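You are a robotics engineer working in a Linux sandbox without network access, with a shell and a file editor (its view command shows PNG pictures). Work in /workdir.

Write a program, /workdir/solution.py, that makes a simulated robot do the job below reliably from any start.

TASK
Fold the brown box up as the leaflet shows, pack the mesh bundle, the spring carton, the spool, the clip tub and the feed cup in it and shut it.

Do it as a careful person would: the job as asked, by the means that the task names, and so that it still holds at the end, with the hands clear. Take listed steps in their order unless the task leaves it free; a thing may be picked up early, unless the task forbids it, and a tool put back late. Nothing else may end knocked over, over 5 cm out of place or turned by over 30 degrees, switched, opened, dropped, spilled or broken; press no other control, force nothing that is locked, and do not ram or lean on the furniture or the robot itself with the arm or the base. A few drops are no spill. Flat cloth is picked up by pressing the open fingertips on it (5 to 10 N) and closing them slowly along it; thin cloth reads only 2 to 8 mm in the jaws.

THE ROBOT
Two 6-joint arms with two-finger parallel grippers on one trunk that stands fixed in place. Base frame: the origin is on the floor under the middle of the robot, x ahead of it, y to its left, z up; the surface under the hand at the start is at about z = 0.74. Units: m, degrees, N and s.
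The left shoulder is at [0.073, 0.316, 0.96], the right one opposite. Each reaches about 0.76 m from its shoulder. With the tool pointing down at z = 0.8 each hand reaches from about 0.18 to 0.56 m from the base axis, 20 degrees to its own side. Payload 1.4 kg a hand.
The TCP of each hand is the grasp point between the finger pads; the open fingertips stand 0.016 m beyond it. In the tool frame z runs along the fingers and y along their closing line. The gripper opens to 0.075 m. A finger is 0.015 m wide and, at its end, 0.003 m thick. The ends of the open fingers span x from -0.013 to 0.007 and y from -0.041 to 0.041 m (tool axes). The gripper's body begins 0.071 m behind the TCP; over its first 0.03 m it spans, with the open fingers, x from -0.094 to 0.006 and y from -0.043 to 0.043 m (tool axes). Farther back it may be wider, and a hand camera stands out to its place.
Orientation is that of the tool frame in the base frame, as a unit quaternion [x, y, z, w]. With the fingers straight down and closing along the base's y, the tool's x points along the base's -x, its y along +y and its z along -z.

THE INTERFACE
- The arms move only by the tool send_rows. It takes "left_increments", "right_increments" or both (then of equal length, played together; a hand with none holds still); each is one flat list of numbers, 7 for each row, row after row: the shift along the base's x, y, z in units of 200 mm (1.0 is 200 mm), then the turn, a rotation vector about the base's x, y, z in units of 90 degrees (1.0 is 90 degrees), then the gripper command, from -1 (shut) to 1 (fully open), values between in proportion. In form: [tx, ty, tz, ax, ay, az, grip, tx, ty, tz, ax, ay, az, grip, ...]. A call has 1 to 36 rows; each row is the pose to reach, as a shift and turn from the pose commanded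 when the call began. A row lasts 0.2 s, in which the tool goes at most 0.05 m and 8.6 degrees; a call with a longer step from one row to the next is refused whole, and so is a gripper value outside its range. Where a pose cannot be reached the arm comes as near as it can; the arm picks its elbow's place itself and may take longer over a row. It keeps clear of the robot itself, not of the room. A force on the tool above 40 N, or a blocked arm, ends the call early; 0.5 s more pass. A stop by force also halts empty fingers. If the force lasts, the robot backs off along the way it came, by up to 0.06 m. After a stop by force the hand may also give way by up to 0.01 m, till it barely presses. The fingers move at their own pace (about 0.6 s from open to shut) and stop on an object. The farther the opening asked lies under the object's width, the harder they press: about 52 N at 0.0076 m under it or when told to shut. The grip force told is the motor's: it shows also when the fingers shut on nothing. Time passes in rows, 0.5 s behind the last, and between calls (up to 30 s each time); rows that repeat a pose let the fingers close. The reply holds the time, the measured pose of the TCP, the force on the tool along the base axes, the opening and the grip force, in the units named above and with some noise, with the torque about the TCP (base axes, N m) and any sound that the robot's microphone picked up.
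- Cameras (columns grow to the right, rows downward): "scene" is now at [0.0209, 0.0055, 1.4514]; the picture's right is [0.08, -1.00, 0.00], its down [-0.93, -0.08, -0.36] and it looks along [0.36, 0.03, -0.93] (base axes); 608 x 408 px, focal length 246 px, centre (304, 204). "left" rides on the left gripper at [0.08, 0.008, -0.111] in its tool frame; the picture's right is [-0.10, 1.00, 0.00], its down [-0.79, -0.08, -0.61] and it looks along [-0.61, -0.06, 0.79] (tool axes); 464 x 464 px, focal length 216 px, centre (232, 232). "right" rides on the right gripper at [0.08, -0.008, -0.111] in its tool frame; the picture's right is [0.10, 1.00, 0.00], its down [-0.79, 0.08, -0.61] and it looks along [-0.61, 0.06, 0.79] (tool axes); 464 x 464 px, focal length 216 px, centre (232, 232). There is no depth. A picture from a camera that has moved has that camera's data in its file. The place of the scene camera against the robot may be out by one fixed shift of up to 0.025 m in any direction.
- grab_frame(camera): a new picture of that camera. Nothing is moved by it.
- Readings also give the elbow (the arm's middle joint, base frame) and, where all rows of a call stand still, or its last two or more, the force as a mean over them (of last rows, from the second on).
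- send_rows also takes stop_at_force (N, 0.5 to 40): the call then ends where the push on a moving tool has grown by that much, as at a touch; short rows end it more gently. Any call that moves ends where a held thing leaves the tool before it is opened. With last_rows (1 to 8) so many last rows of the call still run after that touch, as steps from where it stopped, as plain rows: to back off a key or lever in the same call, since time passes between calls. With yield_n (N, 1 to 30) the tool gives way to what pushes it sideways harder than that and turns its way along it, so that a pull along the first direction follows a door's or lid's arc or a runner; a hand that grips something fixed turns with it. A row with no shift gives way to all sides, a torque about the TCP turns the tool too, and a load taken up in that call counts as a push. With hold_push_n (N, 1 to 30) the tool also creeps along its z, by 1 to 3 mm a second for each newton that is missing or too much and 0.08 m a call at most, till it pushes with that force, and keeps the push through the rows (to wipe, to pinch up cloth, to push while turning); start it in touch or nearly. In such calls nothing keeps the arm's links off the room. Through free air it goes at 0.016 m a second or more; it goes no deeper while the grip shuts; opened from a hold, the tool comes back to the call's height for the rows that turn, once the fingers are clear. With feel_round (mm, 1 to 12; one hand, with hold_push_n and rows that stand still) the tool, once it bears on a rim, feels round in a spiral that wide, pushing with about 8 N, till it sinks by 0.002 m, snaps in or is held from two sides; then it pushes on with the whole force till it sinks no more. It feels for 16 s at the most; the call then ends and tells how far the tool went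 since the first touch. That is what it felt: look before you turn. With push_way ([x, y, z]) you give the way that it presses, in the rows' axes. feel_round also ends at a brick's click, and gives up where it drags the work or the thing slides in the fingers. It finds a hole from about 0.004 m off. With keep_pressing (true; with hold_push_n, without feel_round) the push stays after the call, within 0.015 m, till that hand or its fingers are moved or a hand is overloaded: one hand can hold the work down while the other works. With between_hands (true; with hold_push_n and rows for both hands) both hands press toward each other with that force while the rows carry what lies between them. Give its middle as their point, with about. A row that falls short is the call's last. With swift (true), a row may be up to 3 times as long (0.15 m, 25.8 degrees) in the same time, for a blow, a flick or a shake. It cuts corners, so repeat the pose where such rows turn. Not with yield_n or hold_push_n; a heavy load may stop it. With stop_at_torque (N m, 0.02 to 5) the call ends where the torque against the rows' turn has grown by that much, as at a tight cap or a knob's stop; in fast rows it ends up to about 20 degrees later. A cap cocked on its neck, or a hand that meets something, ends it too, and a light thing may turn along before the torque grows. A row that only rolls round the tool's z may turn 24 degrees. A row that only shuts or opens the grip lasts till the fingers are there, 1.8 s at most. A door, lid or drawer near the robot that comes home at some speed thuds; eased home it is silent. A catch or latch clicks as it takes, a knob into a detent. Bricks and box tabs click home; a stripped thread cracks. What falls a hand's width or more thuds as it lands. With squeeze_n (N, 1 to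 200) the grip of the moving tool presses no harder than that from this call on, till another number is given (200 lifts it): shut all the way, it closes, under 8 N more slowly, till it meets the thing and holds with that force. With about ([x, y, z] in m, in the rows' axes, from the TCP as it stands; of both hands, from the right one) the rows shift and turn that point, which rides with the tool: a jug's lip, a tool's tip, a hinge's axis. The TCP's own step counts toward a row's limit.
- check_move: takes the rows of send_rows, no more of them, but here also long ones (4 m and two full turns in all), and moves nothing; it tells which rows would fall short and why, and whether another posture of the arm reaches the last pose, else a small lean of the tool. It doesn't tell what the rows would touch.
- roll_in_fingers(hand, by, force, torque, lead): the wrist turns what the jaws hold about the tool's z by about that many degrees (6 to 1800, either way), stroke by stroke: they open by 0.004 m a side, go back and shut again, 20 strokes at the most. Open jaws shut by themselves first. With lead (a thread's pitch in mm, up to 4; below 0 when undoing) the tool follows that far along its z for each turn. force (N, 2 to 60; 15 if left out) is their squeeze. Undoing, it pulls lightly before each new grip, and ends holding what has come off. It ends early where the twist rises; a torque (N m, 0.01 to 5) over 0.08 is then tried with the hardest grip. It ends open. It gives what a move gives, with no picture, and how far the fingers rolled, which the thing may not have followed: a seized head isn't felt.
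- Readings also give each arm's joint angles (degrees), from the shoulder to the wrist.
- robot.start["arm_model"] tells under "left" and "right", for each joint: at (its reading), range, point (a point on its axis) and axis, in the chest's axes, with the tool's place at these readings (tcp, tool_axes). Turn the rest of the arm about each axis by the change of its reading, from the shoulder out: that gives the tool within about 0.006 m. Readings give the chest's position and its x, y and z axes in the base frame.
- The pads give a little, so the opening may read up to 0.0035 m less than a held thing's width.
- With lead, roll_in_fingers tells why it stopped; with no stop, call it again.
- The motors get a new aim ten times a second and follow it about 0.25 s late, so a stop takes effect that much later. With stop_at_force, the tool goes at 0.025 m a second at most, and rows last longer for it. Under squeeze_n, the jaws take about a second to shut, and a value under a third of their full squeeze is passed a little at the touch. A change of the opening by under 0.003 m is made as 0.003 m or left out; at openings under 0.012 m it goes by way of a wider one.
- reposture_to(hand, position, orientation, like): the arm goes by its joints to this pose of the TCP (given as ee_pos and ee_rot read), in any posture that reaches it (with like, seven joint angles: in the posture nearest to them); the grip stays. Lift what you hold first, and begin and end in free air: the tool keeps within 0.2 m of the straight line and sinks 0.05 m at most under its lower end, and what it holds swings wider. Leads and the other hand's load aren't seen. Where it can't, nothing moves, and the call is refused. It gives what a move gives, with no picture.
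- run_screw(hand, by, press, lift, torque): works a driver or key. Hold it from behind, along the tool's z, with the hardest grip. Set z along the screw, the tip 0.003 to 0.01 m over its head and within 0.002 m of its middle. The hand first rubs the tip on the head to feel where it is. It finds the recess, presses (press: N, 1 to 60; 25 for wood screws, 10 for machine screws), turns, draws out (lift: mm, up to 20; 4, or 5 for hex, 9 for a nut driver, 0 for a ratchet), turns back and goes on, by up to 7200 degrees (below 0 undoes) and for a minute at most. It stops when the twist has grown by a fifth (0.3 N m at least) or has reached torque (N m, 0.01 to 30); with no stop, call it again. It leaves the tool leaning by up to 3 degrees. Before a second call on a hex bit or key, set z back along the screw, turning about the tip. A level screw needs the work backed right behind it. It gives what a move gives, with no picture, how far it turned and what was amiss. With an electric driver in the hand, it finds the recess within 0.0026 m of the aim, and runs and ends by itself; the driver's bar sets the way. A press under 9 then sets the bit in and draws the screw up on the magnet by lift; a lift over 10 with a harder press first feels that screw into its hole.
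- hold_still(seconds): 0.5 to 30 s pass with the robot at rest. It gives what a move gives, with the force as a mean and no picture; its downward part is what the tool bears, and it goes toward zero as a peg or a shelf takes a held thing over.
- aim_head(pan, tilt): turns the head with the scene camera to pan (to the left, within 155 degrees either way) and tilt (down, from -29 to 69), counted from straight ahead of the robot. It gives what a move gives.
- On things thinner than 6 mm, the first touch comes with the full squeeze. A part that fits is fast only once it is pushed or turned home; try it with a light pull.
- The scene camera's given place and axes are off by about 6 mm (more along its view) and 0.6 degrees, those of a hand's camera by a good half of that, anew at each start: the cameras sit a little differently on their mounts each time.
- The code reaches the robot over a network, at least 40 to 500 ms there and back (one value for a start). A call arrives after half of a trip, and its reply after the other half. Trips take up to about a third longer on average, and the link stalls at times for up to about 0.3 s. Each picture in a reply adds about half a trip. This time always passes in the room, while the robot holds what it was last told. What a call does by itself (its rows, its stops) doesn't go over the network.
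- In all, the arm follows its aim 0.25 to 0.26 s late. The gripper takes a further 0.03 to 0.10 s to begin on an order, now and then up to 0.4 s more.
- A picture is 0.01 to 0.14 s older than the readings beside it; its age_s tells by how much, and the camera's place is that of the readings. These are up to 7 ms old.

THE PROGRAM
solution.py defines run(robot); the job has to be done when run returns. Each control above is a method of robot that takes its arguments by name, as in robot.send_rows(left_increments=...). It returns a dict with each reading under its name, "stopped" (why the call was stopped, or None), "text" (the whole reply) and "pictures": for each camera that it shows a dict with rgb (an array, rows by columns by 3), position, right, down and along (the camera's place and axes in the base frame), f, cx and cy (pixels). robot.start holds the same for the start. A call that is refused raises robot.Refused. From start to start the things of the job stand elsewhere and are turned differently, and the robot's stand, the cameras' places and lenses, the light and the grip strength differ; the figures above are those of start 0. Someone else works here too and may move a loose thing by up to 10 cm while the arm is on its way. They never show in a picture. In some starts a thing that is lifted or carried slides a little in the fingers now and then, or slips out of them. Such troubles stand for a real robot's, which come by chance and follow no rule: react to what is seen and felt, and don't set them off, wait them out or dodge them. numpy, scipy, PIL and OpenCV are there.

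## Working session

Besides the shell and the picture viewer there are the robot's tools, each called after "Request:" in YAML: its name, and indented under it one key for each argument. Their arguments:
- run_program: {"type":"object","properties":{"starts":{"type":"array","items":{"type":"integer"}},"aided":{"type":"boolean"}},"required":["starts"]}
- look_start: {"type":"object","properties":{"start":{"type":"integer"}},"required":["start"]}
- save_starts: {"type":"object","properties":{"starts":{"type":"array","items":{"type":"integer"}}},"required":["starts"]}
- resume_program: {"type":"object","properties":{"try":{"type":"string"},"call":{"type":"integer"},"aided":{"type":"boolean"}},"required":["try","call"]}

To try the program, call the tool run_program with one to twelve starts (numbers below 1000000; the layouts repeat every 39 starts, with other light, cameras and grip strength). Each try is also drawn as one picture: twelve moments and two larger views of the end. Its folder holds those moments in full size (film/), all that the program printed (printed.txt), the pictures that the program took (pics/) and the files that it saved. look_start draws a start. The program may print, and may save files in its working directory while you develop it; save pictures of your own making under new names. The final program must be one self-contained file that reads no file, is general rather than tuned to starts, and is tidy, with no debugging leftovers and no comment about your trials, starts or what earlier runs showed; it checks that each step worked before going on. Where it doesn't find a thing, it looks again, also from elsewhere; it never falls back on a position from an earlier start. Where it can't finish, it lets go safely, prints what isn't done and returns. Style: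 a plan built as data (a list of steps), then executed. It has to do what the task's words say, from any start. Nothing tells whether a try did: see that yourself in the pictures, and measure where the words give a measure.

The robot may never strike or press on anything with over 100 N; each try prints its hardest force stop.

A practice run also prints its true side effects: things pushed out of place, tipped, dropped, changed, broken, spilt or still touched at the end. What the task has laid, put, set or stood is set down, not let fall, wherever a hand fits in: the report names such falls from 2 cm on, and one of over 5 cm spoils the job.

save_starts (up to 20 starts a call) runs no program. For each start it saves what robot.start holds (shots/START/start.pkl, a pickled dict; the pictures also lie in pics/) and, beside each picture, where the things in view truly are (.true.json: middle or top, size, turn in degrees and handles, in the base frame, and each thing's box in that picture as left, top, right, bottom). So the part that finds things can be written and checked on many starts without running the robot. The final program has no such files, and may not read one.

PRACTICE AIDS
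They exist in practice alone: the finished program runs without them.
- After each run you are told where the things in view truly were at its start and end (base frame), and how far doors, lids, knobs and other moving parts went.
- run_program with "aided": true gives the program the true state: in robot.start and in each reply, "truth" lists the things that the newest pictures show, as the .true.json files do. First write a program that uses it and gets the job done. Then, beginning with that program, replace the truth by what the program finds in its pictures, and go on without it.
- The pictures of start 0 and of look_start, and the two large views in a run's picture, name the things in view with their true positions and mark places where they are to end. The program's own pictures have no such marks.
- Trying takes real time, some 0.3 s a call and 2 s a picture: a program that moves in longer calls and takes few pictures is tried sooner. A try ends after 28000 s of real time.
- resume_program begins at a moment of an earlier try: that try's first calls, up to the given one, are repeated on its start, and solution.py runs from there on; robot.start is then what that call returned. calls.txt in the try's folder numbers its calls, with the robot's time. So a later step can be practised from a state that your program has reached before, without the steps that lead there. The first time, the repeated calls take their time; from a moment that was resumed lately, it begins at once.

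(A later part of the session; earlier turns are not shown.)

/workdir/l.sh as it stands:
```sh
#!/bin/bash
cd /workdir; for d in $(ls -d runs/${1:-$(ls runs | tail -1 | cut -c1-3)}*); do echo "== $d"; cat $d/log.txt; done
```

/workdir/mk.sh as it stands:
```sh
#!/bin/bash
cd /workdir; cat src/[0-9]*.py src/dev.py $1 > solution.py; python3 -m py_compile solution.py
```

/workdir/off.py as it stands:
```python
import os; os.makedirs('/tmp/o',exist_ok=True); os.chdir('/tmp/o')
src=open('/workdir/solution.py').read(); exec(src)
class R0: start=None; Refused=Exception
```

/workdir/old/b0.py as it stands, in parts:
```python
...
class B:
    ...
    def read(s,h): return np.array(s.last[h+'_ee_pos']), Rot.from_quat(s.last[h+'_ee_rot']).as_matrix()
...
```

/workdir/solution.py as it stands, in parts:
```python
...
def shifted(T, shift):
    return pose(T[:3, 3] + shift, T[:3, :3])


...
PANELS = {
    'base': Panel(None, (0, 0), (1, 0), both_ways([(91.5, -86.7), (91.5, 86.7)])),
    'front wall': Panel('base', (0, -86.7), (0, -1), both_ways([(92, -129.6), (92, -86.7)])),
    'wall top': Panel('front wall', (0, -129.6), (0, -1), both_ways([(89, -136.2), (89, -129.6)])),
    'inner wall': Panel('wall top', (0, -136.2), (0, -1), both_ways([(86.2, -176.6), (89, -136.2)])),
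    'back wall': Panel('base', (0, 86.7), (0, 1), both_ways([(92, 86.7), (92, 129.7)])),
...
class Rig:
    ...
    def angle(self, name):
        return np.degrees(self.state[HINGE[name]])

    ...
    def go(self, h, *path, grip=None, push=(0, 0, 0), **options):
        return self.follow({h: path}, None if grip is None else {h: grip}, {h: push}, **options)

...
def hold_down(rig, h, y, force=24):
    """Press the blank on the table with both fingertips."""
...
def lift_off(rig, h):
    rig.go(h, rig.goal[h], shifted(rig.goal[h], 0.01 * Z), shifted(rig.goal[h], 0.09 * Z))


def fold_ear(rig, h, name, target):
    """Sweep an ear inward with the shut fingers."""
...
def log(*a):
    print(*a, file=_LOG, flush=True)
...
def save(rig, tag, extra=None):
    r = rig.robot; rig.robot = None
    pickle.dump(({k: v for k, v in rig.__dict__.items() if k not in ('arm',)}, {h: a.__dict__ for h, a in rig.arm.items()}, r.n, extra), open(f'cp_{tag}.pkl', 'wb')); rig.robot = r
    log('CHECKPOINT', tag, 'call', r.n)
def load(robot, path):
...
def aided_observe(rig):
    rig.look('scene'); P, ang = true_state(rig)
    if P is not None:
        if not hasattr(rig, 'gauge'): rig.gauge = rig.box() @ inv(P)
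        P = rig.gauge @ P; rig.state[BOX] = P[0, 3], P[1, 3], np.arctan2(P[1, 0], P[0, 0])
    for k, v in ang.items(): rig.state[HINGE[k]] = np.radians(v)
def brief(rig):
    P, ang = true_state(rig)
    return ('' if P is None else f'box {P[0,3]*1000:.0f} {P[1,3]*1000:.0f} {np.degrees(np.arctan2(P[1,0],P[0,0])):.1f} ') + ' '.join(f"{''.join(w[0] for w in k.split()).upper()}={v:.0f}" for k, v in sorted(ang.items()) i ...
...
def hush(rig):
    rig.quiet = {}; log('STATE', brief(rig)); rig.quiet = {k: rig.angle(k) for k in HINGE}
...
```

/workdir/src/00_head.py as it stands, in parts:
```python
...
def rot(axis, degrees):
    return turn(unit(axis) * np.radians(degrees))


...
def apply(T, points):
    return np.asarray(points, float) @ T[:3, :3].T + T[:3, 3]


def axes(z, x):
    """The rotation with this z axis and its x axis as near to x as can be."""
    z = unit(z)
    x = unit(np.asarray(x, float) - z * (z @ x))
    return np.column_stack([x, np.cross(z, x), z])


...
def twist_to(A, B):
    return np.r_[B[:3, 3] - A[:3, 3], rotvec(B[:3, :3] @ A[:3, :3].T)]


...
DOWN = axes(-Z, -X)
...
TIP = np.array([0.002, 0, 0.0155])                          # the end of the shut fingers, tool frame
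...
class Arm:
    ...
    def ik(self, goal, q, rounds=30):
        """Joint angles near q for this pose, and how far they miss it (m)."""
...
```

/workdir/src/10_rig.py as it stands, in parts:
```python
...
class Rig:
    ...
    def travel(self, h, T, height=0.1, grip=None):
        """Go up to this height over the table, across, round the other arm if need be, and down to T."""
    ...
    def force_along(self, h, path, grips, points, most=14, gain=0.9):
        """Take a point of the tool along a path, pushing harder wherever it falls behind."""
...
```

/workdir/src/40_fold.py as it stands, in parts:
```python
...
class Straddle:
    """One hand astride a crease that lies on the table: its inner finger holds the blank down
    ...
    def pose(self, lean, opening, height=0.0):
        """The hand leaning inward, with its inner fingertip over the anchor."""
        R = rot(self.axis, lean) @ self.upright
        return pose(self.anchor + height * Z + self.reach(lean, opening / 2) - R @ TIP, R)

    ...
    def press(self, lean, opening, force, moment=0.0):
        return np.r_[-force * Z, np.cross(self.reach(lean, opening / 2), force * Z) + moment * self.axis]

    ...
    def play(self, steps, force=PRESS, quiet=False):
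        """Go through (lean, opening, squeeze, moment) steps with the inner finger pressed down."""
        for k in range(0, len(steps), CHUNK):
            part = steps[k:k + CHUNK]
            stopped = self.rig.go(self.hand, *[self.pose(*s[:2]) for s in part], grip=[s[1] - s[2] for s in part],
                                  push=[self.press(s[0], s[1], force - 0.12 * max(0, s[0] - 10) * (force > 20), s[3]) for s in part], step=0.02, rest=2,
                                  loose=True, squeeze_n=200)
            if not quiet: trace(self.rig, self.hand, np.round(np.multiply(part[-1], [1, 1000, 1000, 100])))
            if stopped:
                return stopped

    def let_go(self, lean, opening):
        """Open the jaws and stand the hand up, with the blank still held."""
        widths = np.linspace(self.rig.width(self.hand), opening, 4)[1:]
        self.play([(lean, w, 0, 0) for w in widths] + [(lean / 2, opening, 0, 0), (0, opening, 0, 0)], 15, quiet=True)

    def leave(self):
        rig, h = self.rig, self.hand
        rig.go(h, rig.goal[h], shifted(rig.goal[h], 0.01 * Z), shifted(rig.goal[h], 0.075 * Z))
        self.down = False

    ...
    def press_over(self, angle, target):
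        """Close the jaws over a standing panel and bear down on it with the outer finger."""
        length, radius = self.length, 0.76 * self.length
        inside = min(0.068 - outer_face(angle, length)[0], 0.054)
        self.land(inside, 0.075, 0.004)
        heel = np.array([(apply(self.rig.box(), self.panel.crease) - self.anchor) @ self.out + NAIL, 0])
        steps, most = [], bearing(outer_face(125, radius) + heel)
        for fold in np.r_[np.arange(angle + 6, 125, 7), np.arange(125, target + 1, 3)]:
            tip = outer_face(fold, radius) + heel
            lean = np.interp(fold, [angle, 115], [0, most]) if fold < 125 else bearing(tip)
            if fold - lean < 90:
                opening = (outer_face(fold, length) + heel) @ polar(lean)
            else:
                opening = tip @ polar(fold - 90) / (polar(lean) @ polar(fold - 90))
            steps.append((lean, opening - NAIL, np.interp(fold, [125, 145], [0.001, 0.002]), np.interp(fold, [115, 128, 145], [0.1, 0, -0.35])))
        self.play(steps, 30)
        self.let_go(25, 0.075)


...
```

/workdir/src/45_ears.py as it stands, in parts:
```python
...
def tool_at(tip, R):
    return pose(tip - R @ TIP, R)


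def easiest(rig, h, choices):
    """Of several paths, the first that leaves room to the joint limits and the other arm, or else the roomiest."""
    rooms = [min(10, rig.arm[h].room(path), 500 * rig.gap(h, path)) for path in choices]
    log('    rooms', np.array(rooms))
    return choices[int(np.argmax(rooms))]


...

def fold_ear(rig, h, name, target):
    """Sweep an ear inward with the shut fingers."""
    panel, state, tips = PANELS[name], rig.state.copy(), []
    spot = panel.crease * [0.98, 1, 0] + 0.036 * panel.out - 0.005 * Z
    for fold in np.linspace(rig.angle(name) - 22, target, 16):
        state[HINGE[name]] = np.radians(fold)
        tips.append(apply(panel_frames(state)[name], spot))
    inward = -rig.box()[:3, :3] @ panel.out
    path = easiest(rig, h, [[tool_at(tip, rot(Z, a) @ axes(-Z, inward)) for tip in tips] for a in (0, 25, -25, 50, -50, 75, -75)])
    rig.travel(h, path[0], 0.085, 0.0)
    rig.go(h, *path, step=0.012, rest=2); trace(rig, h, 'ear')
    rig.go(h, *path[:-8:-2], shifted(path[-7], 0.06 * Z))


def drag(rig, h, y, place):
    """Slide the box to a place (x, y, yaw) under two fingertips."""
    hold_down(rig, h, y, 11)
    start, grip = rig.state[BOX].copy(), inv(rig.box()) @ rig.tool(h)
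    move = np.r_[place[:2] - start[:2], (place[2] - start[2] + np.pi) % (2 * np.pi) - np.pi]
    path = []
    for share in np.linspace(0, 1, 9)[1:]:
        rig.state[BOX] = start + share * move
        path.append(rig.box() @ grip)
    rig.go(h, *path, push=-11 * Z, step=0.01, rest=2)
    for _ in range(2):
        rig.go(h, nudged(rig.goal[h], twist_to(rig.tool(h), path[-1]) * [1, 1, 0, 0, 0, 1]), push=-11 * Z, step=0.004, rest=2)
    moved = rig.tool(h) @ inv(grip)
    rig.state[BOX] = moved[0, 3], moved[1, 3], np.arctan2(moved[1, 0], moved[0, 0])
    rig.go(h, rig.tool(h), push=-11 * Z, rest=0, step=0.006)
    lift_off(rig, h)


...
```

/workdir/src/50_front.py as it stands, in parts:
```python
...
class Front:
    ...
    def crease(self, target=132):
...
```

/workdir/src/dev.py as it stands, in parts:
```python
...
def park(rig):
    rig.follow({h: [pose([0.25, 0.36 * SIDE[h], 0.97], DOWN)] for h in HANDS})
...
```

```bash
cd /workdir; ./l.sh
```

```text
== runs/062_start25
STATE box 399 141 -179.9 LF=90 RLW=75 RS=73
left side left -1 33.718290833855434
  land miss 5.1 l [-139.1    6.2   -1.1] [-64.5   5.4  -0. ] g 74.6 0.1 roll -0.9 F [ 2 -1 21] box 399 141 -179.5 LS=69
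  land miss 1.3 l [-135.3    3.4   -1.1] [-60.7   3.    0.2] g 74.6 0.2 roll -1.0 F [-1  0 20] box 399 141 -179.5 LS=69
  [10. 65.  1. 10.] l [-119.7    2.     8.2] [-56.5   1.7  -3.1] g 64.3 0.1 roll 10.2 F [-2 -1 30] box 399 141 -179.5 LS=69
  [20. 61.  1. 10.] l [-110.6    1.1   15.7] [-53.9   0.7  -5.3] g 60.5 0.1 roll 20.3 F [-1  0 29] box 399 141 -179.4 LS=69
  [31. 56.  1. 10.] l [-100.9   -0.3   22.1] [-52.  -1.  -6.] g 56.3 0.1 roll 29.9 F [ 0  0 29] box 399 141 -179.3 LS=74
  [41. 51.  1. 10.] l [-89.4  -0.4  25.1] [-52.7  -1.2  -6.3] g 48.3 0.1 roll 40.5 F [ 2 -1 29] box 399 141 -179.3 LS=92
  [51. 44.  1. 10.] l [-80.8  -2.2  27.2] [-55.4  -3.   -5.8] g 41.6 0.1 roll 52.5 F [ 4  0 30] box 399 141 -179.3 LS=106
  [59. 36.  1.  7.] l [-72.4  -1.5  23.4] [-55.7  -2.1  -5.4] g 33.3 0.0 roll 59.9 F [ 2 -1 27] box 399 141 -179.6 LS=121
  [60. 31.  1.  0.] l [-69.4  -0.6  19.6] [-55.6  -1.2  -5.7] g 28.8 0.0 roll 61.4 F [ 2 -1 26] box 400 141 -179.4 LS=128
  [ 63.  27.   1. -12.] l [-66.7  -0.4  16.4] [-56.   -0.9  -5.4] g 24.3 0.1 roll 63.9 F [ 1  0 26] box 400 141 -179.4 LBE=-2 LFE=-2 LS=136
  [ 66.  23.   2. -25.] l [-64.2  -0.5  13.5] [-56.1  -0.9  -5.3] g 20.5 0.0 roll 66.8 F [ 1 -1 26] box 400 141 -179.6 LBE=-15 LFE=-15 LS=142
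   ! 230 send_rows ['stopped in row 4 (left hand): the held thing left the tool; the commanded pose is now the measured one'] | stopped in row 4 (left hand): the held t
   ! 231 send_rows ['stopped in row 6 (left hand): the force on the tool passed its limit at 42 N (the readings are from after the stop); the commanded pose is now the measured one'] | stopped in row 6 (left hand): the force 
  [ 69.  19.   2. -35.] l [-80.9   2.3  31.3] [-76.1   2.7  15.7] g 16.3 1.1 roll 73.1 F [-1  1  4] box 386 139 -176.7 LBE=-9 LFE=-9 LS=125 RS=69
box 387 141 -178.7 LBE=-6 LFE=-6 LS=65 RS=69
CHECKPOINT over call 236
STATE box 387 141 -178.7 LBE=-6 LFE=-6 LS=65 LF=90 RLW=75 RS=69
```

```bash
cd /workdir
sed -i "/land miss/d" src/40_fold.py
cat > e.py <<'EOF'
def run(robot):
    global CHUNK
    rig = load(robot,'041*/cp_leftside.pkl'); rig.robot.seen['left side'] = 70; aided_observe(rig); hush(rig)
    CHUNK = 6
    for n in ('left side', 'right side'):
        g = Straddle(rig, n, PANELS[n].length); log(n, g.hand, g.way, g.room)
        g.press_over(rig.angle(n), 152); g.leave(); aided_observe(rig); log(brief(rig))
    save(rig, 'over'); hush(rig)
    hold_down(rig, 'right', 0.19); aided_observe(rig)
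    for n in ('left front ear', 'right front ear'):
        fold_ear(rig, 'left', n, 142); aided_observe(rig); log(brief(rig))
    lift_off(rig, 'right'); rig.go('right', shifted(rig.goal['right'], [0, -0.1, 0.03]))
    save(rig, 'ears'); hush(rig)
EOF
./mk.sh e.py; grep -n "def run" -A25 runs/056_start25/solution.py | tail -28;  grep -n "def run" -A25 runs/057_start25/solution.py | tail -28; grep -n "def run" -A25 runs/044_start25/solution.py | tail -28
```

```text
954:def run(robot):
955-    global CHUNK; CHUNK=10
956-    rig = load(robot,'044*/cp_ears.pkl'); aided_observe(rig); hush(rig); rig.quiet.update({'wall top':0,'inner wall':-2})
957-    g = Straddle(rig, 'inner wall', 0.0404, 0.022)
958-    for _ in range(2):
959-        g.stroke(rig.angle('inner wall') + rig.angle('wall top'), 90, 0.001); aided_observe(rig); log('rest', brief(rig))
960-    g.leave(); aided_observe(rig); save(rig, 'broken')
961-    f = Front(rig); f.crease(); aided_observe(rig); log(brief(rig)); 
962-    hold_base(rig, 'right', 0.04, 35); aided_observe(rig); save(rig, 'creased')
948:def run(robot):
949-    rig = load(robot,'056*/cp_creased.pkl'); aided_observe(rig); hush(rig); rig.quiet.update({'wall top':0,'inner wall':-2})
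950-    f = Front(rig); f.lift(); aided_observe(rig); log(brief(rig)); save(rig, 'lifted')
951-    f = Front(rig); f.roll(); save(rig, 'over'); rig.look('right'); rig.look('left')
851:def run(robot):
852-    rig = load(robot,'041*/cp_leftside.pkl'); aided_observe(rig); rig.state[HINGE['left side']]=np.radians(69); hush(rig)
853-    drag(rig,'right',0.11,np.array([.38,.09,np.pi])); log('dragged',rig.state[BOX]*[1000,1000,57.3]); aided_observe(rig); log(rig.state[BOX]*[1000,1000,57.3])
854-    fold_panel(rig,'left lid wing',168); park(rig); aided_observe(rig); save(rig,'wing'); hush(rig)
855-    holder = hand_for(rig, 1); h = OTHER[holder]
856-    hold_down(rig, holder, 0.18)
857-    for name in ('right front ear','left front ear'):
858-        fold_ear(rig,h,name,138); rig.look(h); aided_observe(rig); log(brief(rig))
859-    lift_off(rig, holder); park(rig); aided_observe(rig); save(rig,'ears'); hush(rig)
860-    fold_panel(rig,'wall top',180,0.047,'inner wall'); park(rig); aided_observe(rig); save(rig,'inner'); hush(rig)
```

Request:
resume_program:
  try: "041_start25"
  call: 207
  aided: true

```text
start 25: the program ran to its end; ended at 478 s after 45 calls; force stops 0; side effects: none; picture: runs/063_start25/film.png
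truly, at the start (base frame, m): brown box middle [0.378, 0.141, 0.741], turned -178.0 degrees; mesh bundle middle [0.301, 0.398, 0.75], turned -98.0 degrees; brown box inside top [0.379, 0.139, 0.743], turned -178.0 degrees; spring carton middle [0.365, -0.343, 0.753], turned -99.0 degrees; spool middle [0.402, 0.428, 0.752], turned 62.0 degrees; clip tub middle [0.54, 0.387, 0.754], turned -44.0 degrees; feed cup middle [0.518, -0.258, 0.755], turned 28.0 degrees; brown box wall top middle [0.375, 0.274, 0.741], turned to -0.0 degrees (shut 90.0, open 0.0); brown box inner wall middle [0.374, 0.299, 0.741], turned to 0.0 degrees (shut 90.0, open 0.0); brown box front wall middle [0.376, 0.249, 0.741], turned to -0.0 degrees (shut 90.0, open 0.0); brown box right front ear middle [0.263, 0.248, 0.741], turned to -0.0 degrees (shut 90.0, open 0.0); brown box right side middle [0.265, 0.138, 0.741], turned to 0.0 degrees (shut 90.0, open 0.0); brown box left front ear middle [0.488, 0.254, 0.741], turned to -0.0 degrees (shut 90.0, open 0.0); brown box left side middle [0.492, 0.144, 0.741], turned to 0.0 degrees (shut 90.0, open 0.0); brown box lid flap middle [0.387, -0.169, 0.741], turned to 0.0 degrees (shut 90.0, open 0.0); brown box back wall middle [0.381, 0.033, 0.741], turned to -0.0 degrees (shut 90.0, open 0.0)
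truly, at the end (base frame, m): brown box middle [0.406, 0.09, 0.742], turned 177.0 degrees; mesh bundle middle [0.301, 0.398, 0.75], turned -98.0 degrees; brown box inside top [0.406, 0.089, 0.743], turned 177.0 degrees; spring carton middle [0.365, -0.343, 0.753], turned -99.0 degrees; spool middle [0.402, 0.428, 0.752], turned 62.0 degrees; clip tub middle [0.54, 0.387, 0.754], turned -44.0 degrees; feed cup middle [0.518, -0.258, 0.755], turned 28.0 degrees; brown box right front ear middle [0.313, 0.205, 0.762], turned to -8.3 degrees (shut 90.0, open 0.0); brown box right side middle [0.312, 0.095, 0.763], turned to 81.7 degrees (shut 90.0, open 0.0); brown box front wall middle [0.411, 0.199, 0.742], turned to 0.1 degrees (shut 90.0, open 0.0); brown box wall top middle [0.412, 0.223, 0.742], turned to -0.1 degrees (shut 90.0, open 0.0); brown box inner wall middle [0.413, 0.248, 0.742], turned to -0.0 degrees (shut 90.0, open 0.0); brown box lid flap middle [0.393, -0.202, 0.759], turned to 89.6 degrees (shut 90.0, open 0.0); brown box lid middle [0.397, -0.121, 0.741], turned to 0.1 degrees (shut 90.0, open 0.0); brown box right lid wing middle [0.306, -0.12, 0.757], turned to 74.8 degrees (shut 90.0, open 0.0); brown box left lid wing middle [0.5, -0.128, 0.742], turned to 0.3 degrees (shut 90.0, open 0.0)
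truly, parts that move: brown box wall top turns from 90 (shut) to 0 (open) degrees: -0 at the start, -0.1 to -0 on the way, -0.1 at the end; brown box inner wall turns from 90 (shut) to 0 (open) degrees: 0 at the start, 0 to 0 on the way, -0 at the end; brown box front wall turns from 90 (shut) to 0 (open) degrees: -0 at the start, -0 to 0.2 on the way, 0.1 at the end; brown box right front ear turns from 90 (shut) to 0 (open) degrees: -0 at the start, -32 to -0 on the way, -8.3 at the end; brown box right side turns from 90 (shut) to 0 (open) degrees: 0 at the start, 0 to 148 on the way, 81.7 at the end; brown box left front ear turns from 90 (shut) to 0 (open) degrees: -0 at the start, -21.1 to 0.1 on the way, -3.5 at the end; brown box left side turns from 90 (shut) to 0 (open) degrees: 0 at the start, 0 to 143.9 on the way, 79.8 at the end; brown box lid flap turns from 90 (shut) to 0 (open) degrees: 0 at the start, 0 to 89.7 on the way, 89.6 at the end
```

```bash
cd /workdir; ./l.sh
```

```text
== runs/063_start25
STATE box 399 141 -179.9 LS=70 LF=90 RLW=75 RS=73
left side left -1 33.718290833855434
  [32. 53.  1. 10.] l [-75.1   0.9  20.9] [-30.7   0.2  -5.1] g 51.5 0.0 roll 30.4 F [ 1  0 28] box 399 141 -179.4 LS=111
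  [ 34.  37.   2. -19.] l [-59.8   0.3  13.7] [-30.9  -0.2  -5.4] g 34.6 0.0 roll 33.4 F [ 2 -2 28] box 399 141 -179.4 LBE=-4 LFE=-4 LS=136
  [ 29.  29.   2. -35.] l [-60.1   0.9   8.5] [-36.5   0.4  -5. ] g 27.2 4.3 roll 29.8 F [ 3 -2 27] box 399 141 -179.4 LBE=-21 LFE=-21 LS=144
box 399 141 -179.3 LBE=-4 LFE=-4 LS=80
right side left 1 6.713025073414883
  [32. 54.  1. 10.] l [32.3  5.9  0. ] [76.6  5.4 26.3] g 51.5 0.2 roll -30.7 F [ 3 -1 29] box 397 141 -179.3 LBE=-4 LFE=-4 LS=80 RS=118
  [ 32.  40.   2. -19.] l [31.9  5.7 -0.3] [66.1  5.3 19.8] g 39.7 0.1 roll -30.5 F [-2  2 28] box 397 141 -179.3 LBE=-4 LFE=-4 LS=80 RBE=-7 RFE=-7 RS=138
  [ 27.  32.   2. -35.] l [38.   4.9  0.1] [64.4  5.  13.8] g 29.8 4.7 roll -27.4 F [-2  1 26] box 397 141 -179.3 LBE=-4 LFE=-4 LS=80 RBE=-32 RFE=-32 RS=148
box 397 141 -179.3 LBE=-4 LFE=-4 LS=80 RBE=-10 RFE=-10 RS=82
CHECKPOINT over call 238
STATE box 397 141 -179.3 LBE=-4 LFE=-4 LS=80 LF=90 RBE=-10 RFE=-10 RLW=75 RS=82
    rooms [  3.4  10.    1.   10.    7.7  10.  -22. ]
   ! 239 send_rows ['right hand out of reach, approached as far as the arm can: row 16 (row 16: the arm would meet the other arm; short by 0.006 m and 1.0 degrees)'] | None
   ! 240 send_rows ['right hand out of reach, approached as far as the arm can: row 1 (row 1: the arm would meet the other arm; short by 0.013 m and 1.0 degrees)'] | None
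    rooms [ 10.   -6.   10.  -33.2  10.  -61.1  10. ]
  ear l [-112.2  -68.6   21.1] [-112.2  -68.6   21.1] g 0.0 41.6 roll 0.7 F [4 0 1] box 364 120 -173.0 
box 362 121 -172.8 
    rooms [  1.  -27.2  10.  -57.   10.  -48.6  10. ]
  ear l [118.2 -76.9  20. ] [118.2 -76.9  20. ] g 0.0 41.2 roll 0.9 F [-1 -1  1] box 406 90 178.0 RFE=-8
box 406 90 177.3 RFE=-8
CHECKPOINT ears call 252
STATE box 406 90 177.3 LBE=-4 LFE=-4 LS=80 LF=90 RBE=-10 RFE=-8 RLW=75 RS=82
```

```bash
cd /workdir; cat > /tmp/ed.py <<'EOF'
s=open('/workdir/src/40_fold.py').read()
s=s.replace('''np.interp(fold, [125, 145], [0.001, 0.002]), np.interp(fold, [115, 128, 145], [0.1, 0, -0.35])))''','''0.001, np.interp(fold, [115, 128, 145, 158], [0.1, 0, -0.35, -0.6])))''')
s=s.replace("np.arange(125, target + 1, 3)","np.arange(125, target + 1, 4)")
open('/workdir/src/40_fold.py','w').write(s)
EOF
python3 /tmp/ed.py
cat > e.py <<'EOF'
def run(robot):
    global CHUNK
    rig = load(robot,'041*/cp_leftside.pkl'); rig.robot.seen['left side'] = 70; aided_observe(rig); hush(rig)
    CHUNK = 3
    for n in ('left side', 'right side'):
        g = Straddle(rig, n, PANELS[n].length); log(n, g.hand, g.way, g.room)
        g.press_over(rig.angle(n), 166); g.leave(); aided_observe(rig); log(brief(rig))
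    park(rig); aided_observe(rig)
    save(rig, 'over'); hush(rig)
    hold_down(rig, 'right', 0.19); aided_observe(rig)
    for n in ('left front ear', 'right front ear'):
        fold_ear(rig, 'left', n, 142); aided_observe(rig); log(brief(rig))
    lift_off(rig, 'right'); park(rig); aided_observe(rig)
    save(rig, 'ears'); hush(rig)
EOF
./mk.sh e.py
```

```text
(no output)
```

Request:
resume_program:
  try: "041_start25"
  call: 207
  aided: true

```text
start 25: the program ran to its end; ended at 490 s after 55 calls; force stops 1, the hardest at 40 N; side effects: none; picture: runs/064_start25/film.png
truly, at the start (base frame, m): brown box middle [0.378, 0.141, 0.741], turned -178.0 degrees; mesh bundle middle [0.301, 0.398, 0.75], turned -98.0 degrees; brown box inside top [0.379, 0.139, 0.743], turned -178.0 degrees; spring carton middle [0.365, -0.343, 0.753], turned -99.0 degrees; spool middle [0.402, 0.428, 0.752], turned 62.0 degrees; clip tub middle [0.54, 0.387, 0.754], turned -44.0 degrees; feed cup middle [0.518, -0.258, 0.755], turned 28.0 degrees; brown box wall top middle [0.375, 0.274, 0.741], turned to -0.0 degrees (shut 90.0, open 0.0); brown box inner wall middle [0.374, 0.299, 0.741], turned to 0.0 degrees (shut 90.0, open 0.0); brown box front wall middle [0.376, 0.249, 0.741], turned to -0.0 degrees (shut 90.0, open 0.0); brown box right front ear middle [0.263, 0.248, 0.741], turned to -0.0 degrees (shut 90.0, open 0.0); brown box right side middle [0.265, 0.138, 0.741], turned to 0.0 degrees (shut 90.0, open 0.0); brown box left front ear middle [0.488, 0.254, 0.741], turned to -0.0 degrees (shut 90.0, open 0.0); brown box left side middle [0.492, 0.144, 0.741], turned to 0.0 degrees (shut 90.0, open 0.0); brown box lid flap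 middle [0.387, -0.169, 0.741], turned to 0.0 degrees (shut 90.0, open 0.0); brown box back wall middle [0.381, 0.033, 0.741], turned to -0.0 degrees (shut 90.0, open 0.0)
truly, at the end (base frame, m): brown box middle [0.425, 0.14, 0.742], turned -179.0 degrees; mesh bundle middle [0.301, 0.398, 0.75], turned -98.0 degrees; brown box inside top [0.425, 0.138, 0.743], turned -179.0 degrees; spring carton middle [0.365, -0.343, 0.753], turned -99.0 degrees; spool middle [0.402, 0.428, 0.752], turned 62.0 degrees; clip tub middle [0.54, 0.387, 0.754], turned -44.0 degrees; feed cup middle [0.518, -0.258, 0.755], turned 28.0 degrees; brown box right front ear middle [0.331, 0.249, 0.763], turned to 3.9 degrees (shut 90.0, open 0.0); brown box inner wall middle [0.423, 0.298, 0.742], turned to 1.1 degrees (shut 90.0, open 0.0); brown box wall top middle [0.423, 0.273, 0.742], turned to 0.2 degrees (shut 90.0, open 0.0); brown box front wall middle [0.424, 0.248, 0.742], turned to -0.5 degrees (shut 90.0, open 0.0); brown box right side middle [0.33, 0.139, 0.763], turned to 82.6 degrees (shut 90.0, open 0.0); brown box left front ear middle [0.495, 0.229, 0.77], turned to 80.0 degrees (shut 90.0, open 0.0); brown box lid flap middle [0.428, -0.153, 0.759], turned to 89.6 degrees (shut 90.0, open 0.0); brown box right lid wing middle [0.335, -0.075, 0.757], turned to 74.8 degrees (shut 90.0, open 0.0); brown box right back ear middle [0.328, 0.032, 0.762], turned to -9.5 degrees (shut 90.0, open 0.0)
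truly, parts that move: brown box wall top turns from 90 (shut) to 0 (open) degrees: -0 at the start, -0.1 to 0.6 on the way, 0.2 at the end; brown box inner wall turns from 90 (shut) to 0 (open) degrees: 0 at the start, 0 to 1.1 on the way, 1.1 at the end; brown box front wall turns from 90 (shut) to 0 (open) degrees: -0 at the start, -0.5 to 0.2 on the way, -0.5 at the end; brown box right front ear turns from 90 (shut) to 0 (open) degrees: -0 at the start, -25.4 to 3.9 on the way, 3.9 at the end; brown box right side turns from 90 (shut) to 0 (open) degrees: 0 at the start, 0 to 145.6 on the way, 82.6 at the end; brown box left front ear turns from 90 (shut) to 0 (open) degrees: -0 at the start, -28.4 to 153.4 on the way, 80 at the end; brown box left side turns from 90 (shut) to 0 (open) degrees: 0 at the start, 0 to 146.9 on the way, 75.4 at the end; brown box lid flap turns from 90 (shut) to 0 (open) degrees: 0 at the start, 0 to 89.7 on the way, 89.6 at the end
```

```bash
cd /workdir; ./l.sh
```

```text
== runs/064_start25
STATE box 399 141 -179.9 LS=70 LF=90 RLW=75 RS=73
left side left -1 33.718290833855434
  [15. 64.  1. 10.] l [-94.6   2.2  13.3] [-32.4   1.8  -3.2] g 64.3 0.0 roll 14.9 F [-1  0 29] box 399 141 -179.6 LS=88
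  [31. 54.  1. 10.] l [-73.8  -0.1  21.1] [-29.1  -0.6  -5.1] g 51.8 0.0 roll 30.3 F [ 0  0 29] box 399 141 -179.6 LS=113
  [34. 42.  1. -2.] l [-65.1  -0.7  18.3] [-29.3  -1.   -5.3] g 42.9 0.0 roll 33.3 F [ 0 -1 28] box 399 141 -179.6 LS=125
  [ 33.  35.   1. -27.] l [-59.5  -1.   13.5] [-30.6  -1.4  -4.9] g 34.2 0.7 roll 32.4 F [ 4 -2 27] box 399 141 -179.6 LBE=-8 LFE=-8 LS=138
  [ 28.  29.   1. -50.] l [-59.   -0.1   8.5] [-34.   -0.5  -5.1] g 28.5 4.5 roll 28.5 F [ 2 -1 28] box 399 141 -179.6 LBE=-23 LFE=-23 LS=145
  [ 19.  24.   1. -60.] l [-64.4   0.6   3.4] [-42.3   0.5  -5.1] g 23.7 5.5 roll 21.0 F [ 2  0 27] box 399 141 -179.6 LBE=-28 LFE=-28 LS=147
box 399 141 -179.4 LBE=-9 LFE=-9 LS=83
right side left 1 6.73806721638573
  [15. 65.  1. 10.] l [36.8  4.8 -1.3] [98.4  4.6 15.1] g 63.7 0.0 roll -14.9 F [ 3  1 30] box 397 141 -179.3 LBE=-9 LFE=-9 LS=83 RS=93
  [31. 55.  1. 10.] l [33.1  6.1  0. ] [78.7  5.7 26.6] g 52.8 0.1 roll -30.2 F [ 4  0 28] box 397 141 -179.3 LBE=-9 LFE=-9 LS=83 RS=116
  [32. 45.  1. -2.] l [33.3  6.2  0. ] [70.   5.9 22.2] g 42.9 0.0 roll -31.1 F [ 0  1 28] box 397 141 -179.3 LBE=-9 LFE=-9 LS=83 RS=131
  [ 30.  38.   1. -27.] l [33.   5.8 -0.1] [67.   5.4 19.1] g 39.0 0.3 roll -29.4 F [-2  1 27] box 397 141 -179.3 LBE=-9 LFE=-9 LS=83 RBE=-7 RFE=-7 RS=138
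  [ 25.  32.   1. -50.] l [38.1  5.1  0.1] [66.9  5.3 14.1] g 32.0 4.2 roll -25.9 F [-3  1 27] box 397 141 -179.3 LBE=-9 LFE=-9 LS=83 RBE=-25 RFE=-25 RS=146
   ! 242 send_rows ['stopped in row 3 (left hand): the force on the tool passed its limit at 40 N (the readings are from after the stop); the commanded pose is now the measured one'] | stopped in row 3 (left hand): the force 
  [ 16.  27.   1. -60.] l [66.  -0.1  9.4] [89.4  0.7 21.1] g 26.2 1.2 roll -26.5 F [0 0 2] box 404 142 -179.3 LBE=-9 LFE=-9 LS=83 RBE=-9 RFE=-10 RS=110
box 422 140 -178.8 LBE=-9 LFE=-9 LS=83 RBE=-9 RFE=-10 RS=83
CHECKPOINT over call 248
STATE box 422 140 -178.8 LBE=-9 LFE=-9 LS=83 LF=90 RBE=-9 RFE=-10 RLW=75 RS=83
    rooms [ 10.   10.   10.   10.    6.9  10.  -25.1]
    rooms [ 10.   -6.   10.  -33.1  10.  -60.8   1.4]
  ear l [-77.4 -60.3  14.7] [-77.4 -60.3  14.7] g 0.0 41.2 roll 3.4 F [ 6 -2  1] box 422 140 -178.8 LFE=153 LS=75
box 422 140 -178.8 LFE=80 LS=75
    rooms [ 10.  -10.2  10.  -38.4  10.  -61.5  10. ]
  ear l [ 88.7 -69.1  12.6] [ 88.7 -69.1  12.6] g 0.0 41.5 roll 9.3 F [ 0 -2  0] box 422 140 -179.0 LFE=80 LS=75 RFE=3 RS=112
box 425 140 -179.2 LFE=80 LS=75 RFE=4 RS=112
CHECKPOINT ears call 262
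STATE box 425 140 -179.2 LBE=-9 LFE=80 LS=75 LF=90 RBE=-10 RFE=4 RLW=75 RS=83
```

```bash
cd /workdir; cat > /tmp/ed.py <<'EOF'
s=open('/workdir/src/40_fold.py').read()
s=s.replace('''0.001, np.interp(fold, [115, 128, 145, 158], [0.1, 0, -0.35, -0.6])))''','''np.interp(fold, [125, 145], [0.001, 0.002]), np.interp(fold, [115, 128, 145], [0.1, 0, -0.35])))''')
s=s.replace("0.76 * self.length","0.82 * self.length")
open('/workdir/src/40_fold.py','w').write(s)
s=open('/workdir/src/45_ears.py').read()
a=s.index('def fold_ear'); b=s.index('def drag')
s=s[:a]+'''def fold_ear(rig, h, name, target):
    """Sweep an ear inward with the shut fingers, low down so that its side is not bent out."""
    panel, box = PANELS[name], rig.box()
    sense = -np.sign(panel.crease[0] * panel.out[1])
    hinge, out = apply(box, [np.sign(panel.crease[0]) * 0.0925, panel.crease[1], 0.008]), box[:3, :3] @ panel.out
    rays = [rot(Z, -sense * fold) @ out for fold in np.linspace(rig.angle(name) - 20, target - 7, 12)]
    path = easiest(rig, h, [[tool_at(hinge + 0.036 * ray, rot(ray, -12 * sense) @ rot(Z, a) @ axes(-Z, -out)) for ray in rays]
                            for a in (0, 25, -25, 50, -50, 75, -75)])
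    rig.travel(h, path[0], 0.085, 0.0)
    rig.force_along(h, path[1:] + path[-1:], 0.0, TIP, most=6)
    rig.go(h, *path[-2:-7:-2], shifted(path[-6], 0.06 * Z))


'''+s[b:]
open('/workdir/src/45_ears.py','w').write(s)
EOF
python3 /tmp/ed.py
cat > e.py <<'EOF'
def run(robot):
    global CHUNK
    rig = load(robot,'041*/cp_leftside.pkl'); rig.robot.seen['left side'] = 70; aided_observe(rig); hush(rig)
    CHUNK = 6
    for n in ('left side', 'right side'):
        g = Straddle(rig, n, PANELS[n].length); log(n, g.hand, g.way, g.room)
        g.press_over(rig.angle(n), 153); g.leave(); aided_observe(rig); log(brief(rig))
    park(rig); aided_observe(rig)
    hold_down(rig, 'right', 0.19); aided_observe(rig)
    save(rig, 'over'); hush(rig)
    for n in ('left front ear', 'right front ear'):
        fold_ear(rig, 'left', n, 142); aided_observe(rig); log(brief(rig))
    lift_off(rig, 'right'); park(rig); aided_observe(rig)
    save(rig, 'ears'); hush(rig)
EOF
./mk.sh e.py; cat > /tmp/t.py <<'EOF'
exec(open('/workdir/off.py').read())
for name in ('left front ear','right front ear','left back ear'):
    panel=PANELS[name]; sense = -np.sign(panel.crease[0] * panel.out[1]); out=panel.out
    for f in (0,90):
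        ray=rot(Z,-sense*f)@out; print(name,f,ray,(rot(ray,-12*sense)@-Z).round(2)*10)
EOF
python3 /tmp/t.py
```

```text
left front ear 0 [ 0. -1.  0.] [ 2.1  0.  -9.8]
left front ear 90 [ 1. -0.  0.] [ 0.   2.1 -9.8]
right front ear 0 [ 0. -1.  0.] [-2.1  0.  -9.8]
right front ear 90 [-1. -0.  0.] [-0.   2.1 -9.8]
left back ear 0 [0. 1. 0.] [ 2.1  0.  -9.8]
left back ear 90 [1. 0. 0.] [ 0.  -2.1 -9.8]
```

Request:
resume_program:
  try: "041_start25"
  call: 207
  aided: true

```text
start 25: the program ran to its end; ended at 506 s after 79 calls; force stops 1, the hardest at 41 N; side effects: none; picture: runs/065_start25/film.png
truly, at the start (base frame, m): brown box middle [0.378, 0.141, 0.741], turned -178.0 degrees; mesh bundle middle [0.301, 0.398, 0.75], turned -98.0 degrees; brown box inside top [0.379, 0.139, 0.743], turned -178.0 degrees; spring carton middle [0.365, -0.343, 0.753], turned -99.0 degrees; spool middle [0.402, 0.428, 0.752], turned 62.0 degrees; clip tub middle [0.54, 0.387, 0.754], turned -44.0 degrees; feed cup middle [0.518, -0.258, 0.755], turned 28.0 degrees; brown box wall top middle [0.375, 0.274, 0.741], turned to -0.0 degrees (shut 90.0, open 0.0); brown box inner wall middle [0.374, 0.299, 0.741], turned to 0.0 degrees (shut 90.0, open 0.0); brown box front wall middle [0.376, 0.249, 0.741], turned to -0.0 degrees (shut 90.0, open 0.0); brown box right front ear middle [0.263, 0.248, 0.741], turned to -0.0 degrees (shut 90.0, open 0.0); brown box right side middle [0.265, 0.138, 0.741], turned to 0.0 degrees (shut 90.0, open 0.0); brown box left front ear middle [0.488, 0.254, 0.741], turned to -0.0 degrees (shut 90.0, open 0.0); brown box left side middle [0.492, 0.144, 0.741], turned to 0.0 degrees (shut 90.0, open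 0.0); brown box lid flap middle [0.387, -0.169, 0.741], turned to 0.0 degrees (shut 90.0, open 0.0); brown box back wall middle [0.381, 0.033, 0.741], turned to -0.0 degrees (shut 90.0, open 0.0)
truly, at the end (base frame, m): brown box middle [0.398, 0.143, 0.742], turned -180.0 degrees; mesh bundle middle [0.301, 0.398, 0.75], turned -98.0 degrees; brown box inside top [0.398, 0.141, 0.743], turned -180.0 degrees; spring carton middle [0.365, -0.343, 0.753], turned -99.0 degrees; spool middle [0.402, 0.428, 0.752], turned 62.0 degrees; clip tub middle [0.54, 0.387, 0.754], turned -44.0 degrees; feed cup middle [0.518, -0.258, 0.755], turned 28.0 degrees; brown box right front ear middle [0.319, 0.233, 0.772], turned to 72.9 degrees (shut 90.0, open 0.0); brown box inner wall middle [0.396, 0.3, 0.742], turned to -0.0 degrees (shut 90.0, open 0.0); brown box wall top middle [0.397, 0.276, 0.742], turned to 0.2 degrees (shut 90.0, open 0.0); brown box front wall middle [0.397, 0.251, 0.742], turned to -0.1 degrees (shut 90.0, open 0.0); brown box right side middle [0.297, 0.142, 0.761], turned to 63.9 degrees (shut 90.0, open 0.0); brown box lid flap middle [0.4, -0.15, 0.759], turned to 89.6 degrees (shut 90.0, open 0.0); brown box left front ear middle [0.47, 0.234, 0.77], turned to 73.8 degrees (shut 90.0, open 0.0); brown box right lid wing middle [0.308, -0.072, 0.757], turned to 74.8 degrees (shut 90.0, open 0.0); brown box right back ear middle [0.298, 0.034, 0.761], turned to -0.4 degrees (shut 90.0, open 0.0)
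truly, parts that move: brown box wall top turns from 90 (shut) to 0 (open) degrees: -0 at the start, -0.1 to 0.2 on the way, 0.2 at the end; brown box inner wall turns from 90 (shut) to 0 (open) degrees: 0 at the start, 0 to 0 on the way, -0 at the end; brown box front wall turns from 90 (shut) to 0 (open) degrees: -0 at the start, -0.1 to 0.4 on the way, -0.1 at the end; brown box right front ear turns from 90 (shut) to 0 (open) degrees: -0 at the start, -0.5 to 139.2 on the way, 72.9 at the end; brown box right side turns from 90 (shut) to 0 (open) degrees: 0 at the start, 0 to 79.7 on the way, 63.9 at the end; brown box left front ear turns from 90 (shut) to 0 (open) degrees: -0 at the start, -9.3 to 140.5 on the way, 73.8 at the end; brown box left side turns from 90 (shut) to 0 (open) degrees: 0 at the start, 0 to 137.8 on the way, 73.9 at the end; brown box lid flap turns from 90 (shut) to 0 (open) degrees: 0 at the start, 0 to 89.7 on the way, 89.6 at the end
```

```bash
cd /workdir; ./l.sh | sed 's/g 0.0 4[0-9.]* //; s/box [0-9]* [0-9]* //' | cut -c1-170
```

```text
== runs/065_start25
STATE -179.9 LS=70 LF=90 RLW=75 RS=73
left side left -1 33.718290833855434
  [36. 53.  1. 10.] l [-73.3  -3.6  23.6] [-31.7  -3.8  -5.1] g 50.6 0.0 roll 34.6 F [ 1 -1 28] -179.6 LS=112
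  [ 39.  32.   2. -27.] l [-58.8  -3.5  13.9] [-34.7  -3.9  -5.1] g 30.7 0.0 roll 38.3 F [ 2 -2 28] -179.6 LBE=-9 LFE=-9 LS=138
   ! 229 send_rows ['stopped in row 5 (left hand): the arm was blocked (hand on something outside); the commanded pose is now the measured one'] | stopped in row 5 (left 
  [ 35.  25.   2. -35.] l [-75.6   1.4  24.9] [-58.6   1.4  10.4] g 22.4 1.0 roll 40.4 F [0 0 2] -179.1 LBE=-6 LFE=-6 LS=125
-179.3 LBE=-6 LFE=-6 LS=81
right side left 1 7.714328733752225
   ! 245 send_rows ['stopped in row 5 (left hand): the force on the tool passed its limit at 41 N (the readings are from after the stop); the commanded pose is now the me
  [35. 54.  1. 10.] l [35.7  1.8  3.7] [103.6   0.9  10.2] g 68.2 0.3 roll -5.5 F [-2  2  4] -179.8 LBE=-6 LFE=-6 LS=81 RS=80
-179.8 LBE=-6 LFE=-6 LS=81
    rooms [ 10.   10.   10.   10.   10.   10.  -21.2]
CHECKPOINT over call 253
STATE -179.8 LBE=-6 LFE=-6 LS=81 LF=90 RLW=75 RS=73
    rooms [ 10.   -2.6  10.  -29.7 -10.7 -57.8 -24.7]
  miss [-1. -3.  9.] f [ 0.1 -0.8  3. ] l [ -98.7 -115.7   -1.2] [ -98.7 -115.7   -1.2] roll 9.9 F [-2  0 -1] -179.8 LFE=6 LS=78
  miss [-1.  1.  1.] f [ 0.1 -0.6  3.3] l [ -89.5 -120.7    6.8] [ -89.5 -120.7    6.8] roll 10.0 F [-8  1 -2] -179.8 LFE=13 LS=78
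  miss [2. 1. 0.] f [ 0.3 -0.5  3.4] l [ -83.5 -118.8    7.6] [ -83.5 -118.8    7.6] roll 9.0 F [-8  0 -2] -179.8 LFE=18 LS=78
  miss [ 3.  1. -0.] f [ 0.5 -0.3  3.4] l [ -75.9 -115.1    8.1] [ -75.9 -115.1    8.1] roll 7.4 F [-8  1 -2] -179.8 LFE=31 LS=78
  miss [ 0.  0. -1.] f [ 0.5 -0.1  3.1] l [ -66.3 -108.3    8.8] [ -66.3 -108.3    8.8] roll 6.0 F [-6  0 -1] -179.8 LFE=53 LS=78
  miss [-2.  2.  1.] f [0.3 0.2 3.1] l [ -59.3 -102.2    7.3] [ -59.3 -102.2    7.3] roll 3.9 F [-7 -1 -2] -179.8 LFE=68 LS=87
  miss [-2.  1.  0.] f [0.1 0.5 2.9] l [-55.7 -93.3   7.6] [-55.7 -93.3   7.6] roll 1.1 F [-3 -2 -1] -179.8 LFE=84 LS=82
  miss [-2. -2.  1.] f [ 0.1 -0.   3.6] l [-54.7 -80.7   6.8] [-54.7 -80.7   6.8] roll -1.8 F [-4 -1 -2] -179.8 LFE=102
  miss [-1. -2. -1.] f [ 0.  -0.4  3.5] l [-57.1 -71.6   8.6] [-57.1 -71.6   8.6] roll -5.0 F [-3 -1 -1] -179.8 LFE=117 LS=76
  miss [-1.  0.  0.] f [-0.1 -0.3  3.4] l [-60.4 -65.7   7.6] [-60.4 -65.7   7.6] roll -7.7 F [-2 -1  0] -179.8 LFE=126 LS=76
  miss [-1.  1. -0.] f [-0.3 -0.1  3.2] l [-66.5 -58.6   8. ] [-66.5 -58.6   8. ] roll -10.4 F [-5 -2 -2] -179.8 LFE=140 LS=74
  miss [-1.  0.  0.] f [-0.4 -0.   3.1] l [-66.3 -58.2   7.7] [-66.3 -58.2   7.7] roll -10.5 F [-1 -2 -2] -179.8 LFE=140 LS=74
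-179.8 LFE=74 LS=74
    rooms [ 10.   -2.6  10.  -30.5  10.  -60.9  10. ]
  miss [-15.  -2.   8.] f [ 0.8 -1.4  5.8] l [ 111.  -117.1    0.2] [ 111.  -117.1    0.2] roll -11.2 F [5 1 7] -179.8 LFE=74 LS=74
  miss [-10.  -1.   5.] f [ 0.9 -1.4  5.8] l [  97.1 -118.1    2.6] [  97.1 -118.1    2.6] roll -12.5 F [3 2 2] -179.8 LFE=74 LS=74 RFE=12
  miss [-14.   1.   5.] f [ 0.1 -1.2  5.9] l [  92.6 -117.3    3.1] [  92.6 -117.3    3.1] roll -10.8 F [6 1 4] -179.8 LFE=74 LS=74 RFE=13
  miss [-20.   3.   4.] f [-2.4  0.5  3.9] l [  91.5 -115.2    3.6] [  91.5 -115.2    3.6] roll -7.7 F [ 7 -1  7] -179.8 LFE=74 LS=74 RFE=16
  miss [13.  0. -4.] f [-0.9  0.   4.6] l [  52.1 -106.8   11.6] [  52.1 -106.8   11.6] roll -12.3 F [ 3 -1  2] -179.8 LFE=74 LS=74 RFE=66
  miss [12. -0. -3.] f [ 0.6 -0.6  5.4] l [ 47.8 -98.9  11. ] [ 47.8 -98.9  11. ] roll -9.8 F [ 2 -1  0] -179.8 LFE=74 LS=74 RFE=77
  miss [ 4. -0. -1.] f [ 1.  -0.6  5.1] l [ 53.1 -90.4   9.4] [ 53.1 -90.4   9.4] roll -4.9 F [ 4 -1  1] -179.8 LFE=74 LS=74 RFE=86 RS=71
  miss [-1. -1.  0.] f [ 0.9 -0.8  5.2] l [ 57.6 -81.3   7.9] [ 57.6 -81.3   7.9] roll -1.1 F [ 4 -1  2] -179.8 LFE=74 LS=74 RFE=99 RS=69
  miss [-3. -2. -0.] f [ 0.6 -1.2  5.1] l [ 60.9 -71.3   8.5] [ 60.9 -71.3   8.5] roll 2.1 F [ 1 -1  0] -179.8 LFE=74 LS=74 RFE=115 RS=68
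  miss [-2.  1.  1.] f [ 0.4 -1.1  5.4] l [ 64.  -65.7   7.1] [ 64.  -65.7   7.1] roll 4.4 F [ 2 -1  1] -179.8 LFE=74 LS=74 RFE=125 RS=67
  miss [-3.  1.  0.] f [ 0.1 -0.8  5.2] l [ 69.7 -59.4   7.7] [ 69.7 -59.4   7.7] roll 6.8 F [ 2 -1  1] -179.8 LFE=74 LS=74 RFE=138 RS=65
  miss [-2.  0.  1.] f [-0.1 -0.9  5.7] l [ 69.  -58.5   7.1] [ 69.  -58.5   7.1] roll 7.2 F [ 0 -1 -1] -179.8 LFE=74 LS=74 RFE=139 RS=65
-179.8 LFE=74 LS=74 RFE=73 RS=65
CHECKPOINT ears call 286
STATE -179.8 LBE=-6 LFE=74 LS=74 LF=90 RFE=73 RLW=75 RS=64
```

```bash
cd /workdir; cat > /tmp/ed.py <<'EOF'
s=open('/workdir/src/40_fold.py').read()
s=s.replace("0.82 * self.length","0.77 * self.length")
s=s.replace('''push=[self.press(s[0], s[1], force - 0.12 * max(0, s[0] - 10) * (force > 20), s[3]) for s in part]''','''push=[self.press(s[0], s[1], s[4] if len(s) > 4 else force - 0.12 * max(0, s[0] - 10) * (force > 20), s[3]) for s in part]''')
s=s.replace('''np.interp(fold, [115, 128, 145], [0.1, 0, -0.35])))
        self.play(steps, 30)
        self.let_go(25, 0.075)''','''np.interp(fold, [115, 128, 145], [0.1, 0, -0.35]),
                          np.interp(fold, [120, 140], [20, 27])))
        self.play(steps)
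        self.let_go(min(25, lean), 0.075)''')
s=s.replace("np.arange(angle + 6, 125, 7)","np.arange(angle + 6, min(target, 125), 7)")
open('/workdir/src/40_fold.py','w').write(s)
EOF
python3 /tmp/ed.py
cat > e.py <<'EOF'
def run(robot):
    global CHUNK
    rig = load(robot,'065*/cp_ears.pkl'); aided_observe(rig); hush(rig)
    CHUNK = 1
    for n in ('left side', 'right side'):
        g = Straddle(rig, n, PANELS[n].length); log(n, g.hand, g.way, g.room)
        g.press_over(rig.angle(n), 104); g.leave(); aided_observe(rig); log(brief(rig))
    park(rig); aided_observe(rig); hush(rig)
    # free-air friction test
    h = 'left'; arm = rig.arm[h]
    for p in ([0.3, 0.35, 0.86], [0.48, 0.25, 0.86], [0.3, 0.1, 0.86]):
        T = pose(p, DOWN); rig.travel(h, T, 0.14)
        for d, step in ((1, 0.04), (1, 0.01), (1, 0.004), (-1, 0.04), (-1, 0.004)):
            rig.go(h, shifted(T, 0.05 * d * Z), lead=False, rest=0); rig.lead[h][:] = 0
            rig.go(h, T, step=step, lead=False, rest=2)
            log(p, d, step, (arm.ik(rig.aim[h], rig.q[h])[0] - rig.q[h]) * 100, twist_to(rig.read[h], rig.aim[h])[:3] * 1000)
EOF
./mk.sh e.py
```

```text
(no output)
```

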